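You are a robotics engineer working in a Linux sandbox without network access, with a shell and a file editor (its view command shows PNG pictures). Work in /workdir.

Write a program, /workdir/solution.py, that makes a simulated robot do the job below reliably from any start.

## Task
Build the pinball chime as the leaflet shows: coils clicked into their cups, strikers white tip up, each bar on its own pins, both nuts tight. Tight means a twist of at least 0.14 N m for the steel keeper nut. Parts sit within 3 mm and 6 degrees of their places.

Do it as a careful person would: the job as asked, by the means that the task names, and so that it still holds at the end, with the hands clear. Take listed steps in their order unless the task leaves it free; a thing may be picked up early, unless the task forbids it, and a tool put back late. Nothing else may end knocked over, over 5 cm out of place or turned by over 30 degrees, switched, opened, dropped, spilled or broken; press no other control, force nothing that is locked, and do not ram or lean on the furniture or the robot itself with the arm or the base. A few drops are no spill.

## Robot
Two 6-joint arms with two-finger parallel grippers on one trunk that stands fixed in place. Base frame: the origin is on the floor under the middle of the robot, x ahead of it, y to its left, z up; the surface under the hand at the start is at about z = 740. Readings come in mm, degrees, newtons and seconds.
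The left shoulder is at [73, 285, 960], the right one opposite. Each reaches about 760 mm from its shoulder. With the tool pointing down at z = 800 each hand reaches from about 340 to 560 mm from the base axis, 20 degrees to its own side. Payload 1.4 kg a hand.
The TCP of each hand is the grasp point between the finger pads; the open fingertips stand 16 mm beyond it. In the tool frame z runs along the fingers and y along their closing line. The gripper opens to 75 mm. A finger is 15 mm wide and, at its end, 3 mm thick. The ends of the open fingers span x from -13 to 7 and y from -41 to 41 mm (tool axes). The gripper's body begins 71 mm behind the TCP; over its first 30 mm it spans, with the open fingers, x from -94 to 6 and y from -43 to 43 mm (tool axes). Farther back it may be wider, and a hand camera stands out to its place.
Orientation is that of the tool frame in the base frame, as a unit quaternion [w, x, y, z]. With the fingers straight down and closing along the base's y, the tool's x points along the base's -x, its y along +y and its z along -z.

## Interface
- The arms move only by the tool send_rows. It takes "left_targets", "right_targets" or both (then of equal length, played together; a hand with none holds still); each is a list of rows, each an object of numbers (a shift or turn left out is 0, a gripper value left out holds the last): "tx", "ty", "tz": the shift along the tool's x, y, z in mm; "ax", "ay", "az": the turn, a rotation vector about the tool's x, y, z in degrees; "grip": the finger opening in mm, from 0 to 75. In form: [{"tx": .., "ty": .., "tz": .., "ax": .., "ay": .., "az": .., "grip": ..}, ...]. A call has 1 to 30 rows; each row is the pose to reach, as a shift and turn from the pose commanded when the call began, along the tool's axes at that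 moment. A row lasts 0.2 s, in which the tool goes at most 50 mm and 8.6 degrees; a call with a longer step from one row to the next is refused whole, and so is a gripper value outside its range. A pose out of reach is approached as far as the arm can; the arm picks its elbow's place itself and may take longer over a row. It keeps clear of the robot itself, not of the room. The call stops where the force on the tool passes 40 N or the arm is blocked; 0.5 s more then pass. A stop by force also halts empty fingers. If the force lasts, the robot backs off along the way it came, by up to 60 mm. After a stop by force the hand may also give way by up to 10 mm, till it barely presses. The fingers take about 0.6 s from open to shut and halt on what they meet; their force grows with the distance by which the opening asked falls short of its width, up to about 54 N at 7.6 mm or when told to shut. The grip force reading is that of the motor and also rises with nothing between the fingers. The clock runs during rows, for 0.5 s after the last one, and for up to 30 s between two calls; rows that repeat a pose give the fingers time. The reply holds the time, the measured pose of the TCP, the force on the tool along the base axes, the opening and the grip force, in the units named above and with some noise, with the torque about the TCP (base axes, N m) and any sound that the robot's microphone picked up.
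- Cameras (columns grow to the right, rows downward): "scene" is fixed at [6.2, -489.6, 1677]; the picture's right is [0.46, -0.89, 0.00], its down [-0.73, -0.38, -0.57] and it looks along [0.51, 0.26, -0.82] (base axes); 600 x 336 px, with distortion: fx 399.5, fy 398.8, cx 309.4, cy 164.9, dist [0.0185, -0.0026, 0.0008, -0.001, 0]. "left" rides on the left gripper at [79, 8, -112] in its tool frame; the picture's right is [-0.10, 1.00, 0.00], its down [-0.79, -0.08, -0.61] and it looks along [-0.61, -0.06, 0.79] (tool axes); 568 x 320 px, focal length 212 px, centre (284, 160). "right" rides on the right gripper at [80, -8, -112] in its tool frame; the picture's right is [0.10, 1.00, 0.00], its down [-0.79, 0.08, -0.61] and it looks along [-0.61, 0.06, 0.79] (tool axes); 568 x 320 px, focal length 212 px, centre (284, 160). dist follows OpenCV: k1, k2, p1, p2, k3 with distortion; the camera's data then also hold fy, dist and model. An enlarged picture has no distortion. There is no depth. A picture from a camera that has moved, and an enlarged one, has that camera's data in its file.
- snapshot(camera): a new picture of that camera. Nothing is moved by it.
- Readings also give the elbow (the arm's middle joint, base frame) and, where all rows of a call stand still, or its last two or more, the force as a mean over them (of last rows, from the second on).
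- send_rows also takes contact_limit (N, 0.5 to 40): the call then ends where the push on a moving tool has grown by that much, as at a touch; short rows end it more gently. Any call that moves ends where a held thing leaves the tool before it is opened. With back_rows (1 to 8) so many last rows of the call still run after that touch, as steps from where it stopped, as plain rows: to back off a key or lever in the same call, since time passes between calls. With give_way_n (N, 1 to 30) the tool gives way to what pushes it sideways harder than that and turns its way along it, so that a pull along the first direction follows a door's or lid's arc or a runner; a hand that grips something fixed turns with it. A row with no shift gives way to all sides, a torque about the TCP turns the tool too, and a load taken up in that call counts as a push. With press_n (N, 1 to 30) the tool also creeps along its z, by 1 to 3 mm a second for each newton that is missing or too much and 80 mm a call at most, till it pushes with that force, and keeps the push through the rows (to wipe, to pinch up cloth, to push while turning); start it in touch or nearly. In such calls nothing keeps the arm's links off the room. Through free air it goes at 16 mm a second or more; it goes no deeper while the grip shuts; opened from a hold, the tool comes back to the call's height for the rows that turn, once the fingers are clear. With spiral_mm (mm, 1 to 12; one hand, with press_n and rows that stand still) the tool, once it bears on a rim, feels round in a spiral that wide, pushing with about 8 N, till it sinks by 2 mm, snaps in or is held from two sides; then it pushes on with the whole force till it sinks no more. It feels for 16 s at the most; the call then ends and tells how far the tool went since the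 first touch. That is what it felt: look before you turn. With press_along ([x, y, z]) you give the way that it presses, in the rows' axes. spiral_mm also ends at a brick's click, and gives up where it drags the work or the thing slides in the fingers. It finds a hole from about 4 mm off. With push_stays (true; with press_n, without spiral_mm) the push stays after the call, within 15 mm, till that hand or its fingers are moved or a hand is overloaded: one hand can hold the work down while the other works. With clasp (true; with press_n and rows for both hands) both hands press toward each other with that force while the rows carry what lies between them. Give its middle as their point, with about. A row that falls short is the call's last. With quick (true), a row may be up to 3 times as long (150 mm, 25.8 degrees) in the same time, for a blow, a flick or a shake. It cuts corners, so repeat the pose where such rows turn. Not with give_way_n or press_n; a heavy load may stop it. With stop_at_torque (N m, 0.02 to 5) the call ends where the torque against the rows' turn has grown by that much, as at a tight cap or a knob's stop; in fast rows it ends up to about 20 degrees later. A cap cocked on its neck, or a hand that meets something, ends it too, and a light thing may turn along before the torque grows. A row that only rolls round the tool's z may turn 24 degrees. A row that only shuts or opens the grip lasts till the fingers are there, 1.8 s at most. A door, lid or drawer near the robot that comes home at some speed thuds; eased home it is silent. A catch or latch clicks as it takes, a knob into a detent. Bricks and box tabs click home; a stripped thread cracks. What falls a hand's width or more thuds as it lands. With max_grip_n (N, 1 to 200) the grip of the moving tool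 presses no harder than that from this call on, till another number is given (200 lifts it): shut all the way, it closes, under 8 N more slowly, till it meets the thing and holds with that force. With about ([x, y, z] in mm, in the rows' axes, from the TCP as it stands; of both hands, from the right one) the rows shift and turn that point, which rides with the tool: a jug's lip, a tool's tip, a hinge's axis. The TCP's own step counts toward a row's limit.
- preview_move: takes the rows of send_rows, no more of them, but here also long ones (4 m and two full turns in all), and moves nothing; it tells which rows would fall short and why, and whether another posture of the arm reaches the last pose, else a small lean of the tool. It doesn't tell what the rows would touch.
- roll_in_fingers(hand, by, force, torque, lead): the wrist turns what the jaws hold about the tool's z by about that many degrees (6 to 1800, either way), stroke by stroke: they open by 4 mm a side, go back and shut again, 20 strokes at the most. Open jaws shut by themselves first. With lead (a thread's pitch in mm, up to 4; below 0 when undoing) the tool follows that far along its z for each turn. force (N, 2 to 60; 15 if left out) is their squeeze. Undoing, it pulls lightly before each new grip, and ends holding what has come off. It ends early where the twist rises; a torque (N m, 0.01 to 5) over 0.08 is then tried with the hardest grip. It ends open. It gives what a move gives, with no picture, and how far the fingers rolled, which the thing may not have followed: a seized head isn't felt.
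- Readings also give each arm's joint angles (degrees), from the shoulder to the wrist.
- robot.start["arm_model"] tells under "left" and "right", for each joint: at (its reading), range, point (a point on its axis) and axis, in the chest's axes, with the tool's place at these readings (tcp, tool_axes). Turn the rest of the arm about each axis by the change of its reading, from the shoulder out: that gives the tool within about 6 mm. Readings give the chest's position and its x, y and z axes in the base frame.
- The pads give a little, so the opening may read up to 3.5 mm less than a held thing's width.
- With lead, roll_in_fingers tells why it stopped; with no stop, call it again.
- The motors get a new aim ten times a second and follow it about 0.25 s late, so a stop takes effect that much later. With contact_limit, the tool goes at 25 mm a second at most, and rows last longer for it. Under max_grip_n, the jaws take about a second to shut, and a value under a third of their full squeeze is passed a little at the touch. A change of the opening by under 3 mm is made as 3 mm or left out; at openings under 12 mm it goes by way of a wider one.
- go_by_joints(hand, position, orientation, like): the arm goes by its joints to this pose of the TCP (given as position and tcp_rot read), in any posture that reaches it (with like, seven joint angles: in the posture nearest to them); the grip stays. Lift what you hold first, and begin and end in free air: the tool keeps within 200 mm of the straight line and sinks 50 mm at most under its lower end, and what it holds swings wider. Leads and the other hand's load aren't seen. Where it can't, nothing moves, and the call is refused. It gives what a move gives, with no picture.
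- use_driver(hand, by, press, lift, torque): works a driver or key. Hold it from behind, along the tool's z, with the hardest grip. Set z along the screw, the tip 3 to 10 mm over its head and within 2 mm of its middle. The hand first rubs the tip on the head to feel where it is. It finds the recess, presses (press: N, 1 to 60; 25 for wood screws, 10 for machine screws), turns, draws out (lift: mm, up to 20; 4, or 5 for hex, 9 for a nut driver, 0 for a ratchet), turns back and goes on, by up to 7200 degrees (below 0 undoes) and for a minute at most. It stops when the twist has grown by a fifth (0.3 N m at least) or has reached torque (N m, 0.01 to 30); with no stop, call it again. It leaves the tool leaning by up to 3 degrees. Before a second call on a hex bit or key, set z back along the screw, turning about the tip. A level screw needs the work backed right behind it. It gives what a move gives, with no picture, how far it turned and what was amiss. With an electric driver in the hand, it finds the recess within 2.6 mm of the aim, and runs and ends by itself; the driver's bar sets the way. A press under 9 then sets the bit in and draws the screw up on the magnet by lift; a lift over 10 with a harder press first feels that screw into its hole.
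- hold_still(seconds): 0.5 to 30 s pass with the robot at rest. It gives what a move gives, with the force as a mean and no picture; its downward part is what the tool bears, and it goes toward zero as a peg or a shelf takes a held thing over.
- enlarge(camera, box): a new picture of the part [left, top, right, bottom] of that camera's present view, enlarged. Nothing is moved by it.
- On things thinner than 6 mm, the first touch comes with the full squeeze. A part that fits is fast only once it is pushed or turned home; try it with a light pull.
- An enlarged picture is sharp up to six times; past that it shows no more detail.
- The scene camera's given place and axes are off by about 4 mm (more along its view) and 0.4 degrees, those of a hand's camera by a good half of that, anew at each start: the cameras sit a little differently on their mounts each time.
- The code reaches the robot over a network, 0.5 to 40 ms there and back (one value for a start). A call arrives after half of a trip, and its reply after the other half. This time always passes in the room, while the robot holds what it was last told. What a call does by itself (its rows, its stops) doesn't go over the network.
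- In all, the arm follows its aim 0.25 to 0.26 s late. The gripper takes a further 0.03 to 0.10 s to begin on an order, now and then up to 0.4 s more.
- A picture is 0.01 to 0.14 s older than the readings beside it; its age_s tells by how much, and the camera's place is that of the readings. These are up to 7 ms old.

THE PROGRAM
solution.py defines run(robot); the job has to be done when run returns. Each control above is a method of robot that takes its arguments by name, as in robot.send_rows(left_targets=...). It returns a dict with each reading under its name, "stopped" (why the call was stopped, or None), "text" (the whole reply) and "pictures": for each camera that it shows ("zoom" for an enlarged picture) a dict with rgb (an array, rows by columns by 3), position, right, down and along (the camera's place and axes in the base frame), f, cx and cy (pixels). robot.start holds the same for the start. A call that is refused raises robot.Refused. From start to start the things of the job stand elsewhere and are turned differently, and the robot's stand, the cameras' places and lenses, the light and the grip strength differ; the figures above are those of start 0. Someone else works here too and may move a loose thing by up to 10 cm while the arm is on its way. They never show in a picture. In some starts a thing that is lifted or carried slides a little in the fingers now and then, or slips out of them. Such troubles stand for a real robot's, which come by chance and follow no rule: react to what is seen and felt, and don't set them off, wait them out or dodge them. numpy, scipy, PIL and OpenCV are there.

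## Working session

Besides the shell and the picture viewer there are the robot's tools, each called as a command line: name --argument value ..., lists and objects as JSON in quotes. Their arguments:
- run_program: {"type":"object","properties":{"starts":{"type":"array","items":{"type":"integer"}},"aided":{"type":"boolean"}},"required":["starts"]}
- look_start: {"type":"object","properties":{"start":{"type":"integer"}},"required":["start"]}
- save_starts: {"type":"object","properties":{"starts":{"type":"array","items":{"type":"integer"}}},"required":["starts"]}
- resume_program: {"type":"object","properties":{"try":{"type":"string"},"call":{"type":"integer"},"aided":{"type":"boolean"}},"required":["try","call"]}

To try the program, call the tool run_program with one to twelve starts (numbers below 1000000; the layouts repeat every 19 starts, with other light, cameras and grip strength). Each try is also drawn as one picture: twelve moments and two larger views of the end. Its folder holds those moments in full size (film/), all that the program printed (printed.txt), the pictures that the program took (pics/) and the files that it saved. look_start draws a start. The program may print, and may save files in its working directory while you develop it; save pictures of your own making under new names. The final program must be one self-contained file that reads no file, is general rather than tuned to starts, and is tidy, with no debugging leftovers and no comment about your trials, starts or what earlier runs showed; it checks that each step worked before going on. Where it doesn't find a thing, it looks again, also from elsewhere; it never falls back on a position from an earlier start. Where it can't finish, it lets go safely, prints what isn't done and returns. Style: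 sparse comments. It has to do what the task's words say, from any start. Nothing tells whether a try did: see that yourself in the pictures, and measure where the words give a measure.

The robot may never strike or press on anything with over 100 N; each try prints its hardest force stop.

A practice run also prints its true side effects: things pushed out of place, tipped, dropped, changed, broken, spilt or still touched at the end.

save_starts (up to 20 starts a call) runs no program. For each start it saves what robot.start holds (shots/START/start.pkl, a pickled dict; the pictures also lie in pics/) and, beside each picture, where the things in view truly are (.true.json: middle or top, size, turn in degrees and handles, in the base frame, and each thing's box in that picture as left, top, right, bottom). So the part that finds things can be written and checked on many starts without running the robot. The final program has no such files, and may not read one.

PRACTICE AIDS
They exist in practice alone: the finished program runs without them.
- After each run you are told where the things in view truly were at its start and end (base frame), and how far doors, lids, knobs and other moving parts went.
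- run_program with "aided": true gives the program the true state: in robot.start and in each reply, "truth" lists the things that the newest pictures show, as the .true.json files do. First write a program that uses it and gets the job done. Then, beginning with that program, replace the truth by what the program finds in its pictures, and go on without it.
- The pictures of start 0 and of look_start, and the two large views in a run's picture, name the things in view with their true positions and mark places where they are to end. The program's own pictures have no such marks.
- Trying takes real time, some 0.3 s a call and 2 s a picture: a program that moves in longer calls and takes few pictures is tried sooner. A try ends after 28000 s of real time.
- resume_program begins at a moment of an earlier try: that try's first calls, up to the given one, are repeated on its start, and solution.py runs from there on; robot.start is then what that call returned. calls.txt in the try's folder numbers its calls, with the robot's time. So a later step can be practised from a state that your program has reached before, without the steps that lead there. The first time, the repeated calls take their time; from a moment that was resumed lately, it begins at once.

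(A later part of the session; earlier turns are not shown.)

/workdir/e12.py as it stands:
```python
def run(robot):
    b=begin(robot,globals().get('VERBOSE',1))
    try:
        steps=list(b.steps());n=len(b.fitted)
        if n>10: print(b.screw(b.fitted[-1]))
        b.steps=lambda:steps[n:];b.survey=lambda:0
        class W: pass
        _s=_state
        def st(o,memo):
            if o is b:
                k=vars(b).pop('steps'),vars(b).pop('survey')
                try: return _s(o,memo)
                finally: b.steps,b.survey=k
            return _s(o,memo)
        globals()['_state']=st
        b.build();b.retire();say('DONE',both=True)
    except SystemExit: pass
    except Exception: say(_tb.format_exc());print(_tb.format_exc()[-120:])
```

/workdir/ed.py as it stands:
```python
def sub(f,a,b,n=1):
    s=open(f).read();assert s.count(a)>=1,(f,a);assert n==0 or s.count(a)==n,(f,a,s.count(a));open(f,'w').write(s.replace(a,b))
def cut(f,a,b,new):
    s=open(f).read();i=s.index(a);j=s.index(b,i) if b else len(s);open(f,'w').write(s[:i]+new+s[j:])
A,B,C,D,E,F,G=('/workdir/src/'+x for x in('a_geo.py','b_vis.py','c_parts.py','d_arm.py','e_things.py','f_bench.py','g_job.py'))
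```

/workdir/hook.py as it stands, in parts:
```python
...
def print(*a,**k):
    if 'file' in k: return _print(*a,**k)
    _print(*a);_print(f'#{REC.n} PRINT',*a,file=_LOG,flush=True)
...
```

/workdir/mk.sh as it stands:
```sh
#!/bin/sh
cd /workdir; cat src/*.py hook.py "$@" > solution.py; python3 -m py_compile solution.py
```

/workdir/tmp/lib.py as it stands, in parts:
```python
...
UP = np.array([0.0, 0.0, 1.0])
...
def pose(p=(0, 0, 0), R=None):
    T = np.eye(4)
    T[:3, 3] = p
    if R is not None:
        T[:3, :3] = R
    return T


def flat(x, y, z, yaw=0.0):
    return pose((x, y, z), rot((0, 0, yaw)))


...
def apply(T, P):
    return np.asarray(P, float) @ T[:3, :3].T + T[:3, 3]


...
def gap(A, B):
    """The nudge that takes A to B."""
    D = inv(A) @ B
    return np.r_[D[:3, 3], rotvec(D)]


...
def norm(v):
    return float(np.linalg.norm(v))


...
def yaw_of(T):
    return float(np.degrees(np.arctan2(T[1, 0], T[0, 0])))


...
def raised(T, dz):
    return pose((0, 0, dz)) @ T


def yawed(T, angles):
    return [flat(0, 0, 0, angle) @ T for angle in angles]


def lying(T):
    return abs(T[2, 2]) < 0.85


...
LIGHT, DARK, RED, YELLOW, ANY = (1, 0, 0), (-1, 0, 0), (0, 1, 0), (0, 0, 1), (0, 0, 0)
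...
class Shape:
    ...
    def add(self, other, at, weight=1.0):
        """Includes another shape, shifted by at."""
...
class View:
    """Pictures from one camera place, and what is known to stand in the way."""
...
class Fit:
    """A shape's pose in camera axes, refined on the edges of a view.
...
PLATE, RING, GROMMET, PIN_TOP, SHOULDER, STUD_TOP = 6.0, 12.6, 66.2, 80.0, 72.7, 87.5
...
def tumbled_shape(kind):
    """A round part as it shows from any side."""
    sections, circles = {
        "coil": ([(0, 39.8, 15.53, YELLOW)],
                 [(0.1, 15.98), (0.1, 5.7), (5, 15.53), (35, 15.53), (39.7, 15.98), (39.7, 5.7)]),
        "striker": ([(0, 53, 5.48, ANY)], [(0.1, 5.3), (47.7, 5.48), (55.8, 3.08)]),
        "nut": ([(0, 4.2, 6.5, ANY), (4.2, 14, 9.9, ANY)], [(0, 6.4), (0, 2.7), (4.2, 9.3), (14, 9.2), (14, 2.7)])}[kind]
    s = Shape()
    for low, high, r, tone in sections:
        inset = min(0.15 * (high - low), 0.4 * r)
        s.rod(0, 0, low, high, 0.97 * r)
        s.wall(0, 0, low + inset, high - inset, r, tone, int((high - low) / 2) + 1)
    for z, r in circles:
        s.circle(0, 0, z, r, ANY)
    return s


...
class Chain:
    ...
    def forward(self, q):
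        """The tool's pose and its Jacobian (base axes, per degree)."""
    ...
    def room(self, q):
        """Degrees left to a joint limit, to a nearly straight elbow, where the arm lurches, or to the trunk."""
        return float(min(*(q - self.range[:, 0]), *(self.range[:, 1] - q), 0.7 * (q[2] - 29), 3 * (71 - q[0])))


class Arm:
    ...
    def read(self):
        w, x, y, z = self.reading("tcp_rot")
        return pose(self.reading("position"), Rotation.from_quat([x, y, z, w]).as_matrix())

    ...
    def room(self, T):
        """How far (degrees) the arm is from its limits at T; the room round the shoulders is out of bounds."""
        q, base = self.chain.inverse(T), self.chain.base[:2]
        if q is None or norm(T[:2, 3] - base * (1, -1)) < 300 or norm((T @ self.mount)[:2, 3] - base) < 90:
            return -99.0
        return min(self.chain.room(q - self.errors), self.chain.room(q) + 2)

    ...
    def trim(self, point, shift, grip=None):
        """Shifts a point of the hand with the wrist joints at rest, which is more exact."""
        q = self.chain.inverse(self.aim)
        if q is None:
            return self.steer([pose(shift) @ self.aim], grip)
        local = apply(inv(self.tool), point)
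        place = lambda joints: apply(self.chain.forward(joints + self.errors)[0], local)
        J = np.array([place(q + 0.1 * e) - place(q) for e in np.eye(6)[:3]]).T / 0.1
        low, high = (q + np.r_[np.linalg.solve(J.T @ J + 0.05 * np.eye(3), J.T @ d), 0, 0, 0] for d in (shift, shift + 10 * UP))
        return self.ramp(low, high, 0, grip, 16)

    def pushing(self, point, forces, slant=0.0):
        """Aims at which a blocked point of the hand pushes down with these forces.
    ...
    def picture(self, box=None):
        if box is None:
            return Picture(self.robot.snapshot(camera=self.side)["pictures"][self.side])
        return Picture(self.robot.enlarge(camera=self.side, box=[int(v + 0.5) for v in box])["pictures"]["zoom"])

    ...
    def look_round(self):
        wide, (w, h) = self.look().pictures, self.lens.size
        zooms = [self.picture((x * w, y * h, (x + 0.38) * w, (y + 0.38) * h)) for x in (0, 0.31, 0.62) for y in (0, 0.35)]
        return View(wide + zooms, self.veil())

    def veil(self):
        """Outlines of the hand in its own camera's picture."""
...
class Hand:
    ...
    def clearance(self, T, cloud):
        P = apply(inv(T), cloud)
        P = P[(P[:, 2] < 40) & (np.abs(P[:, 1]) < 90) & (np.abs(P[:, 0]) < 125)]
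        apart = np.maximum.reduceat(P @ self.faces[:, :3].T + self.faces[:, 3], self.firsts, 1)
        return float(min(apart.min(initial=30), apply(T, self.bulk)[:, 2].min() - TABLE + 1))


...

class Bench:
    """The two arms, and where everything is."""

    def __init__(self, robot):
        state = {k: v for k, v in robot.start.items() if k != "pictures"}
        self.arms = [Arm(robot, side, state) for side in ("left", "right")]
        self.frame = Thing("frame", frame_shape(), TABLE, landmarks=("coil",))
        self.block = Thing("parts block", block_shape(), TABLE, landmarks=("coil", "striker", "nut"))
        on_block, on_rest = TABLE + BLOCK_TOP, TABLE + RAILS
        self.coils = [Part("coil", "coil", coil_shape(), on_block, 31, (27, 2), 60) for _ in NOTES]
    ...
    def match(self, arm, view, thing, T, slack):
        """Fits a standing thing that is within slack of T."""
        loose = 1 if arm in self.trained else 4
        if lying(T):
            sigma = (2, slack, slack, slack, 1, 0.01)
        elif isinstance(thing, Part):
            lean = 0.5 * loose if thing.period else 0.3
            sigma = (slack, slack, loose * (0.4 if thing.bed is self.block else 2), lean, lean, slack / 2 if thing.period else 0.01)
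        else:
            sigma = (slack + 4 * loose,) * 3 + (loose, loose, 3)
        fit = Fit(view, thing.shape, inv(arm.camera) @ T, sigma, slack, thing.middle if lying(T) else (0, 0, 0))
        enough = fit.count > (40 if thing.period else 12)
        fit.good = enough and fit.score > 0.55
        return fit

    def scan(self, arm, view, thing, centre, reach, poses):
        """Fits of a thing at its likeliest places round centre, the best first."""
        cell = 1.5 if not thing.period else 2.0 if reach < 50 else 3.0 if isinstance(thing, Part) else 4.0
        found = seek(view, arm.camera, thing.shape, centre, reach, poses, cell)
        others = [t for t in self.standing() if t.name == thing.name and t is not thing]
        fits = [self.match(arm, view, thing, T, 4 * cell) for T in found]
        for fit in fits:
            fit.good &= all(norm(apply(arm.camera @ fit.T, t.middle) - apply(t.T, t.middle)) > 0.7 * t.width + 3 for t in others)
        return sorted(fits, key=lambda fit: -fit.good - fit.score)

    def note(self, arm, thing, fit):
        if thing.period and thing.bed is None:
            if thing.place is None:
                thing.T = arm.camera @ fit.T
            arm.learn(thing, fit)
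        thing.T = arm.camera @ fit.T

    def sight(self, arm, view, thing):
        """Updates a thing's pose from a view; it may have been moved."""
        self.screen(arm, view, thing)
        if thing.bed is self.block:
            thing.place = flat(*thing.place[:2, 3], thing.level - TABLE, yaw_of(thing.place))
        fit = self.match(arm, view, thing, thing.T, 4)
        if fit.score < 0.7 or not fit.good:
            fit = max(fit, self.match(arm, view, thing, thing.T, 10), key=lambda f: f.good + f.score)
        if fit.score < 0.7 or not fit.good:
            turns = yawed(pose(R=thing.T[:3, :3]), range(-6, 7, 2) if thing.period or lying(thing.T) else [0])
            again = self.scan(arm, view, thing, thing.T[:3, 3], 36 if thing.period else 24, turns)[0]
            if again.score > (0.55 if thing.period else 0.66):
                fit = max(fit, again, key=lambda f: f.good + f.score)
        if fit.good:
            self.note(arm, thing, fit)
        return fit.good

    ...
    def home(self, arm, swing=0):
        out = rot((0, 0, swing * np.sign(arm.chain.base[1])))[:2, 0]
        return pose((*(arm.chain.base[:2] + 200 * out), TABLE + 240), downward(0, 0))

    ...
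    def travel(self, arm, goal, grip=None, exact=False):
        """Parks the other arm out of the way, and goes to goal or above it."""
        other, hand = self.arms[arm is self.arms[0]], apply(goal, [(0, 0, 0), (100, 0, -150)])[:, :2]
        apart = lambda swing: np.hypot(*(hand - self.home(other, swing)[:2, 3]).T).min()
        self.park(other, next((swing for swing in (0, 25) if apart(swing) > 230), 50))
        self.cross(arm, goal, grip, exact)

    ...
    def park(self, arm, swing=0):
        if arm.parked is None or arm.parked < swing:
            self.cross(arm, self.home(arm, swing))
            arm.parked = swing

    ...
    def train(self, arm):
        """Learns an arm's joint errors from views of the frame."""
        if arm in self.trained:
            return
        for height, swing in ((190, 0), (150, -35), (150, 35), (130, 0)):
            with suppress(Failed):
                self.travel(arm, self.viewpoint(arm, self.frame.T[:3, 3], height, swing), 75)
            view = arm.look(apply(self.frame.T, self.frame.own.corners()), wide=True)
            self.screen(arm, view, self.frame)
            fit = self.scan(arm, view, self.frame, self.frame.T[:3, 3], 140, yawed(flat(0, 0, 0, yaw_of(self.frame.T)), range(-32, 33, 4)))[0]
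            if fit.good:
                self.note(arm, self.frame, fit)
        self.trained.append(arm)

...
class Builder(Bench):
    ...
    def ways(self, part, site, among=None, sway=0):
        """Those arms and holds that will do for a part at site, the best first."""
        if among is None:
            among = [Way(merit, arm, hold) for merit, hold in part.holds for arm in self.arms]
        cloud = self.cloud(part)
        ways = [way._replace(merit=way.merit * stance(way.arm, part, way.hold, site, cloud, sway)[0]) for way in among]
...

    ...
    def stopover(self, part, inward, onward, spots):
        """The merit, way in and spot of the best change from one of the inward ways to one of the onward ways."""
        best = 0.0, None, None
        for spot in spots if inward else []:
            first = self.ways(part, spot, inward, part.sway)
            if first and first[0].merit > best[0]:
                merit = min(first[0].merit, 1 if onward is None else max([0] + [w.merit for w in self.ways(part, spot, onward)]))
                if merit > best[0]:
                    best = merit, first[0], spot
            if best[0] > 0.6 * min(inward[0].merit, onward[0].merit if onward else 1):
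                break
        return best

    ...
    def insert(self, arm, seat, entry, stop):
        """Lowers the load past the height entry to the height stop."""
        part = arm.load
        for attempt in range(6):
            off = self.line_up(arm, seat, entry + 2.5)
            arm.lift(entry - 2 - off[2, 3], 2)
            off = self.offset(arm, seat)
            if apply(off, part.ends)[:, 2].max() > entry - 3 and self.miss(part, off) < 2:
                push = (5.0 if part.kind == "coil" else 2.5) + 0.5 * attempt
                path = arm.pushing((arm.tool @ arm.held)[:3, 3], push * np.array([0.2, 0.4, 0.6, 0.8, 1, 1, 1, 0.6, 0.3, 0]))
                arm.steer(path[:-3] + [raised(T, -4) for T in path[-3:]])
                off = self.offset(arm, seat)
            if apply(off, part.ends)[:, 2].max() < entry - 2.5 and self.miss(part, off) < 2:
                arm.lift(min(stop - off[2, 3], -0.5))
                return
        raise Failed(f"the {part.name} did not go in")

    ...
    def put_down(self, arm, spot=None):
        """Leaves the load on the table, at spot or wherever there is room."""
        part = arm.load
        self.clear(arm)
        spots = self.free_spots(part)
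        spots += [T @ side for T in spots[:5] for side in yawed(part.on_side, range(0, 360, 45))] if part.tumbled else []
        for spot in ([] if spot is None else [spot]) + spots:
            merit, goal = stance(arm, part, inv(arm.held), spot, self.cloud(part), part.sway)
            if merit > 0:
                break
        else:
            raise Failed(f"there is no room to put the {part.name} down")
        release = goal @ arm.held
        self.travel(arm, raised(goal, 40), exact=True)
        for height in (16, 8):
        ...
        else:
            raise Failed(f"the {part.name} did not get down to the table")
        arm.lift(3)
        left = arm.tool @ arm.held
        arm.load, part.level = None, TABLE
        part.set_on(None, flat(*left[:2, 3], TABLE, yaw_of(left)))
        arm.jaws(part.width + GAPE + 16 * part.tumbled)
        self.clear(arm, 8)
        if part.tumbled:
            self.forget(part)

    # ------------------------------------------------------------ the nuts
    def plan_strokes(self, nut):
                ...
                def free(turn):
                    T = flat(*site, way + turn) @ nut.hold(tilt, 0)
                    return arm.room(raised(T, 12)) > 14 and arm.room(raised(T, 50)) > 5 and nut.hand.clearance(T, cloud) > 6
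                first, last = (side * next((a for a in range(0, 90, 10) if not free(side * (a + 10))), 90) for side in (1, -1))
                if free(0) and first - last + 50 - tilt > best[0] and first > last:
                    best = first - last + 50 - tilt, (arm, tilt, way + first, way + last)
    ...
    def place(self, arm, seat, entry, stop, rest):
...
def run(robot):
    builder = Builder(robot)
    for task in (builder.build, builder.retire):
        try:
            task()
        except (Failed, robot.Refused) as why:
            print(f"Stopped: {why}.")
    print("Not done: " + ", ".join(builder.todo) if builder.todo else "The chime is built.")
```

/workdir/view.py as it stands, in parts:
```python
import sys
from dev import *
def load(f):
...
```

```bash
cd /workdir && python3 - <<'E'
from ed import *
sub(F,'''        fit = self.match(arm, view, thing, thing.T, 4)
        if fit.score < 0.7 or not fit.good:
            fit = max(fit, self.match(arm, view, thing, thing.T, 10), key=lambda f: f.good + f.score)
        if fit.score < 0.7 or not fit.good:
            turns = yawed(pose(R=thing.T[:3, :3]), range(-6, 7, 2) if thing.period or lying(thing.T) else [0])
            again = self.scan(arm, view, thing, thing.T[:3, 3], 36 if thing.period else 24, turns)[0]
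            if again.score > (0.55 if thing.period else 0.66):
                fit = max(fit, again, key=lambda f: f.good + f.score)
''','''        fit = self.match(arm, view, thing, thing.T, 4)
        if thing.bed is self.frame:
            fit = max(fit, self.match(arm, view, thing, thing.T, 1.2), key=rank)
        if fit.score < 0.7 or not fit.good:
            fit = max(fit, self.match(arm, view, thing, thing.T, 10), key=rank)
        if fit.score < 0.7 or not fit.good:
            turns = yawed(pose(R=thing.T[:3, :3]), range(-6, 7, 2) if thing.period or lying(thing.T) else [0])
            again = self.scan(arm, view, thing, thing.T[:3, 3], 36 if thing.period else 24, turns)[0]
            if again.score > (0.55 if thing.period else 0.66):
                fit = max(fit, again, key=rank)
''')
sub(F,"return sorted(fits, key=lambda fit: -fit.good - fit.score)","return sorted(fits, key=rank, reverse=True)")
sub(F,'''class Bench:
''','''def rank(fit):
    return fit.good + fit.score


class Bench:
''')
E
cat > tmp/s4.py <<'E'
import sys; sys.path.insert(0,'/workdir')
from view import *
run='/workdir/runs/040_start162'
for n in (250,254,258):
    v,s,T=load(f'{run}/views/{n:04d}_striker.pkl');vf,sf,Tf=load(f'{run}/views/{n:04d}_frame.pkl')
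    S=Tf@flat(56,4,PLATE)
    for slack in (4,1.2):
        f=Fit(v,s,S,(slack,slack,2,.3,.3,.01),slack);print(n,slack,round(f.score,2),gap(S,f.T)[:3])
E
python3 tmp/s4.py; awk 'length>120{print FILENAME": "FNR": "length}' src/*.py; python3 -m pyflakes tmp/lib.py 2>&1 | head
```

```text
250 4 0.7 [ 0.36 -0.8   0.57]
250 1.2 0.69 [ 0.24 -0.54 -0.01]
254 4 0.78 [ 0.23 -0.75  0.58]
254 1.2 0.77 [ 0.18 -0.46  0.05]
258 4 0.8 [ 0.23 -0.74  0.6 ]
258 1.2 0.79 [ 0.18 -0.46  0.08]
src/c_parts.py: 94: 121
src/d_arm.py: 211: 128
src/d_arm.py: 263: 122
src/f_bench.py: 58: 132
src/f_bench.py: 73: 129
src/f_bench.py: 218: 142
src/g_job.py: 42: 129
src/g_job.py: 206: 125
src/g_job.py: 245: 121
src/g_job.py: 288: 124
src/g_job.py: 289: 127
python3.13: No module named pyflakes
```

```bash
cd /workdir && cat > tmp/s4.py <<'E'
import sys; sys.path.insert(0,'/workdir')
from view import *
run='/workdir/runs/040_start162'
for n in (250,):
    v,s,T=load(f'{run}/views/{n:04d}_striker.pkl');vf,sf,Tf=load(f'{run}/views/{n:04d}_frame.pkl')
    for yaw in (0,50,111,116):
      S=Tf@flat(56,4,PLATE,yaw)
      print(yaw,[(slack,round(f.score,2),gap(S,f.T)[:3]) for slack in (10,4,1.2) for f in [Fit(v,s,S,(slack,slack,2,.3,.3,.01),slack)]],[(slack,round(f.score,2),gap(S,f.T)[:3]) for slack in (4,1.2) for f in [Fit(v,s,S,(slack,slack,.4,.3,.3,.01),slack)]])
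E
python3 tmp/s4.py | sed 's/array//g'; grep -n "def set_on" -A8 src/e_things.py | head -3; grep -n "part.level\|thing.level" src/*.py
```

```text
0 [(10, 0.58, ([ 1.66, -3.42, -0.02])), (4, 0.7, ([ 0.36, -0.8 ,  0.57])), (1.2, 0.69, ([ 0.24, -0.54, -0.01]))] [(4, 0.69, ([ 0.27, -0.58,  0.02])), (1.2, 0.69, ([ 0.24, -0.54, -0.  ]))]
50 [(10, 0.59, ([-1.54, -3.45,  0.04])), (4, 0.59, ([-1.49, -3.34, -0.19])), (1.2, 0.68, ([-0.27, -0.54,  0.  ]))] [(4, 0.59, ([-1.51, -3.39, -0.01])), (1.2, 0.68, ([-0.27, -0.54, -0.  ]))]
111 [(10, 0.58, ([-3.8 , -0.31, -0.04])), (4, 0.58, ([-3.66, -0.31, -0.26])), (1.2, 0.69, ([-0.56, -0.03, -0.04]))] [(4, 0.68, ([-0.62, -0.04,  0.02])), (1.2, 0.69, ([-0.58, -0.04, -0.  ]))]
116 [(10, 0.58, ([-3.79,  0.01, -0.  ])), (4, 0.59, ([-3.66,  0.01, -0.24])), (1.2, 0.67, ([-0.55,  0.02, -0.06]))] [(4, 0.59, ([-3.82,  0.  , -0.01])), (1.2, 0.67, ([-0.57,  0.02, -0.  ]))]
36:    def set_on(self, bed, place):
37-        if self.bed:
38-            self.bed.riders.remove(self)
src/d_arm.py:299:            return gap(tool @ self.mount @ fit.T, flat(x[6], x[7], thing.level, x[8]))
src/f_bench.py:87:            thing.place = flat(*thing.place[:2, 3], thing.level - TABLE, yaw_of(thing.place))
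src/f_bench.py:130:                thing.level = sure.rest.level
src/f_bench.py:149:        part.level, part.own = fit.rest.level, fit.rest.shape
src/f_bench.py:152:        if not part.tumbled and part.level > TABLE:
src/g_job.py:269:        arm.load, part.level = None, TABLE
```

```bash
cd /workdir && python3 - <<'E'
from ed import *
sub(C,'''        "nut": ([(0, 4.2, 6.5, ANY), (4.2, 14, 9.9, ANY)], [(0, 6.4), (0, 2.7), (4.2, 9.3), (14, 9.2), (14, 2.7)])}[kind]
''','''        "nut": ([(0, 4.2, 6.5, ANY), (4.2, 14, 9.9, ANY)], [(0, 6.4), (0, 2.7), (4.2, 9.3), (14, 9.2), (14, 2.7)]),
    }[kind]
''')
sub(D,'''        place = lambda joints: apply(self.chain.forward(joints + self.errors)[0], local)
        J = np.array([place(q + 0.1 * e) - place(q) for e in np.eye(6)[:3]]).T / 0.1
        low, high = (q + np.r_[np.linalg.solve(J.T @ J + 0.05 * np.eye(3), J.T @ d), 0, 0, 0] for d in (shift, shift + 10 * UP))
''','''        places = np.array([apply(self.chain.forward(q + self.errors + 0.1 * e)[0], local) for e in np.eye(4, 6, -1)])
        J = (places[1:] - places[0]).T / 0.1
        solve = np.linalg.solve(J.T @ J + 0.05 * np.eye(3), J.T)
        low, high = (q + np.r_[solve @ d, 0, 0, 0] for d in (shift, shift + 10 * UP))
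''')
sub(D,'''        zooms = [self.picture((x * w, y * h, (x + 0.38) * w, (y + 0.38) * h)) for x in (0, 0.31, 0.62) for y in (0, 0.35)]
        return View(wide + zooms, self.veil())
''','''        boxes = [(x * w, y * h, (x + 0.38) * w, (y + 0.38) * h) for x in (0, 0.31, 0.62) for y in (0, 0.35)]
        return View(wide + [self.picture(box) for box in boxes], self.veil())
''')
sub(F,'''            lean = 0.5 * loose if thing.period else 0.3
            sigma = (slack, slack, loose * (0.4 if thing.bed is self.block else 2), lean, lean, slack / 2 if thing.period else 0.01)
''','''            lean, spin = (0.5 * loose, slack / 2) if thing.period else (0.3, 0.01)
            sigma = (slack, slack, loose * (0.4 if thing.bed is self.block else 2), lean, lean, spin)
''')
sub(F,'''            fit.good &= all(norm(apply(arm.camera @ fit.T, t.middle) - apply(t.T, t.middle)) > 0.7 * t.width + 3 for t in others)
''','''            T = arm.camera @ fit.T
            fit.good &= all(norm(apply(T, t.middle) - apply(t.T, t.middle)) > 0.7 * t.width + 3 for t in others)
''')
sub(F,'''            fit = self.scan(arm, view, self.frame, self.frame.T[:3, 3], 140, yawed(flat(0, 0, 0, yaw_of(self.frame.T)), range(-32, 33, 4)))[0]
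''','''            turns = yawed(flat(0, 0, 0, yaw_of(self.frame.T)), range(-32, 33, 4))
            fit = self.scan(arm, view, self.frame, self.frame.T[:3, 3], 140, turns)[0]
''')
sub(F,'''        apart = lambda swing: np.hypot(*(hand - self.home(other, swing)[:2, 3]).T).min()
        self.park(other, next((swing for swing in (0, 25) if apart(swing) > 230), 50))
''','''        swings = [swing for swing in (0, 25) if np.hypot(*(hand - self.home(other, swing)[:2, 3]).T).min() > 230]
        self.park(other, min(swings, default=50))
''')
sub(G,'''                merit = min(first[0].merit, 1 if onward is None else max([0] + [w.merit for w in self.ways(part, spot, onward)]))
''','''                then = [1.0] if onward is None else [way.merit for way in self.ways(part, spot, onward)]
                merit = min(first[0].merit, max(then, default=0))
''')
sub(G,'''                path = arm.pushing((arm.tool @ arm.held)[:3, 3], push * np.array([0.2, 0.4, 0.6, 0.8, 1, 1, 1, 0.6, 0.3, 0]))
''','''                forces = push * np.array([0.2, 0.4, 0.6, 0.8, 1, 1, 1, 0.6, 0.3, 0])
                path = arm.pushing((arm.tool @ arm.held)[:3, 3], forces)
''')
sub(G,'''        spots += [T @ side for T in spots[:5] for side in yawed(part.on_side, range(0, 360, 45))] if part.tumbled else []
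''','''        if part.tumbled:
            spots += [T @ side for T in spots[:5] for side in yawed(part.on_side, range(0, 360, 45))]
''')
sub(G,'''                    return arm.room(raised(T, 12)) > 14 and arm.room(raised(T, 50)) > 5 and nut.hand.clearance(T, cloud) > 6
                first, last = (side * next((a for a in range(0, 90, 10) if not free(side * (a + 10))), 90) for side in (1, -1))
''','''                    in_reach = arm.room(raised(T, 12)) > 14 and arm.room(raised(T, 50)) > 5
                    return in_reach and nut.hand.clearance(T, cloud) > 6

                first, last = (side * next((a for a in range(0, 90, 10) if not free(side * (a + 10))), 90)
                               for side in (1, -1))
''')
E
awk 'length>120{print FILENAME": "FNR": "length}' src/*.py; cat src/*.py > tmp/lib.py; python3 - <<'E'
import ast,re,numpy as np
print(np.eye(4,6,-1))
s=open('/workdir/tmp/lib.py').read();t=ast.parse(s)
names=set()
for n in ast.walk(t):
    if isinstance(n,(ast.FunctionDef,ast.ClassDef)): names.add(n.name)
    if isinstance(n,ast.Name) and isinstance(n.ctx,ast.Store): names.add(n.id)
    if isinstance(n,ast.Attribute) and isinstance(n.ctx,ast.Store): names.add(n.attr)
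loads={n.id for n in ast.walk(t) if isinstance(n,ast.Name) and isinstance(n.ctx,ast.Load)}|{n.attr for n in ast.walk(t) if isinstance(n,ast.Attribute) and isinstance(n.ctx,ast.Load)}
print(sorted(names-loads))
for f in ast.walk(t):
    if isinstance(f,ast.FunctionDef):
        st={n.id for n in ast.walk(f) if isinstance(n,ast.Name) and isinstance(n.ctx,ast.Store)}|{a.arg for a in f.args.args}
        ld={n.id for n in ast.walk(f) if isinstance(n,ast.Name) and isinstance(n.ctx,ast.Load)}
        if st-ld-{'_','self'}: print(f.name,st-ld-{'_','self'})
E
```

```text
[[0. 0. 0. 0. 0. 0.]
 [1. 0. 0. 0. 0. 0.]
 [0. 1. 0. 0. 0. 0.]
 [0. 0. 1. 0. 0. 0.]]
['_', 'run']
```

```bash
cd /workdir && python3 - <<'E'
from ed import *
sub(G,'''        except (Failed, robot.Refused) as why:
''','''        except Exception as why:
''')
E
rm -rf src_043; cp -r src src_043; ./mk.sh e12.py
```

```text
(no output)
```

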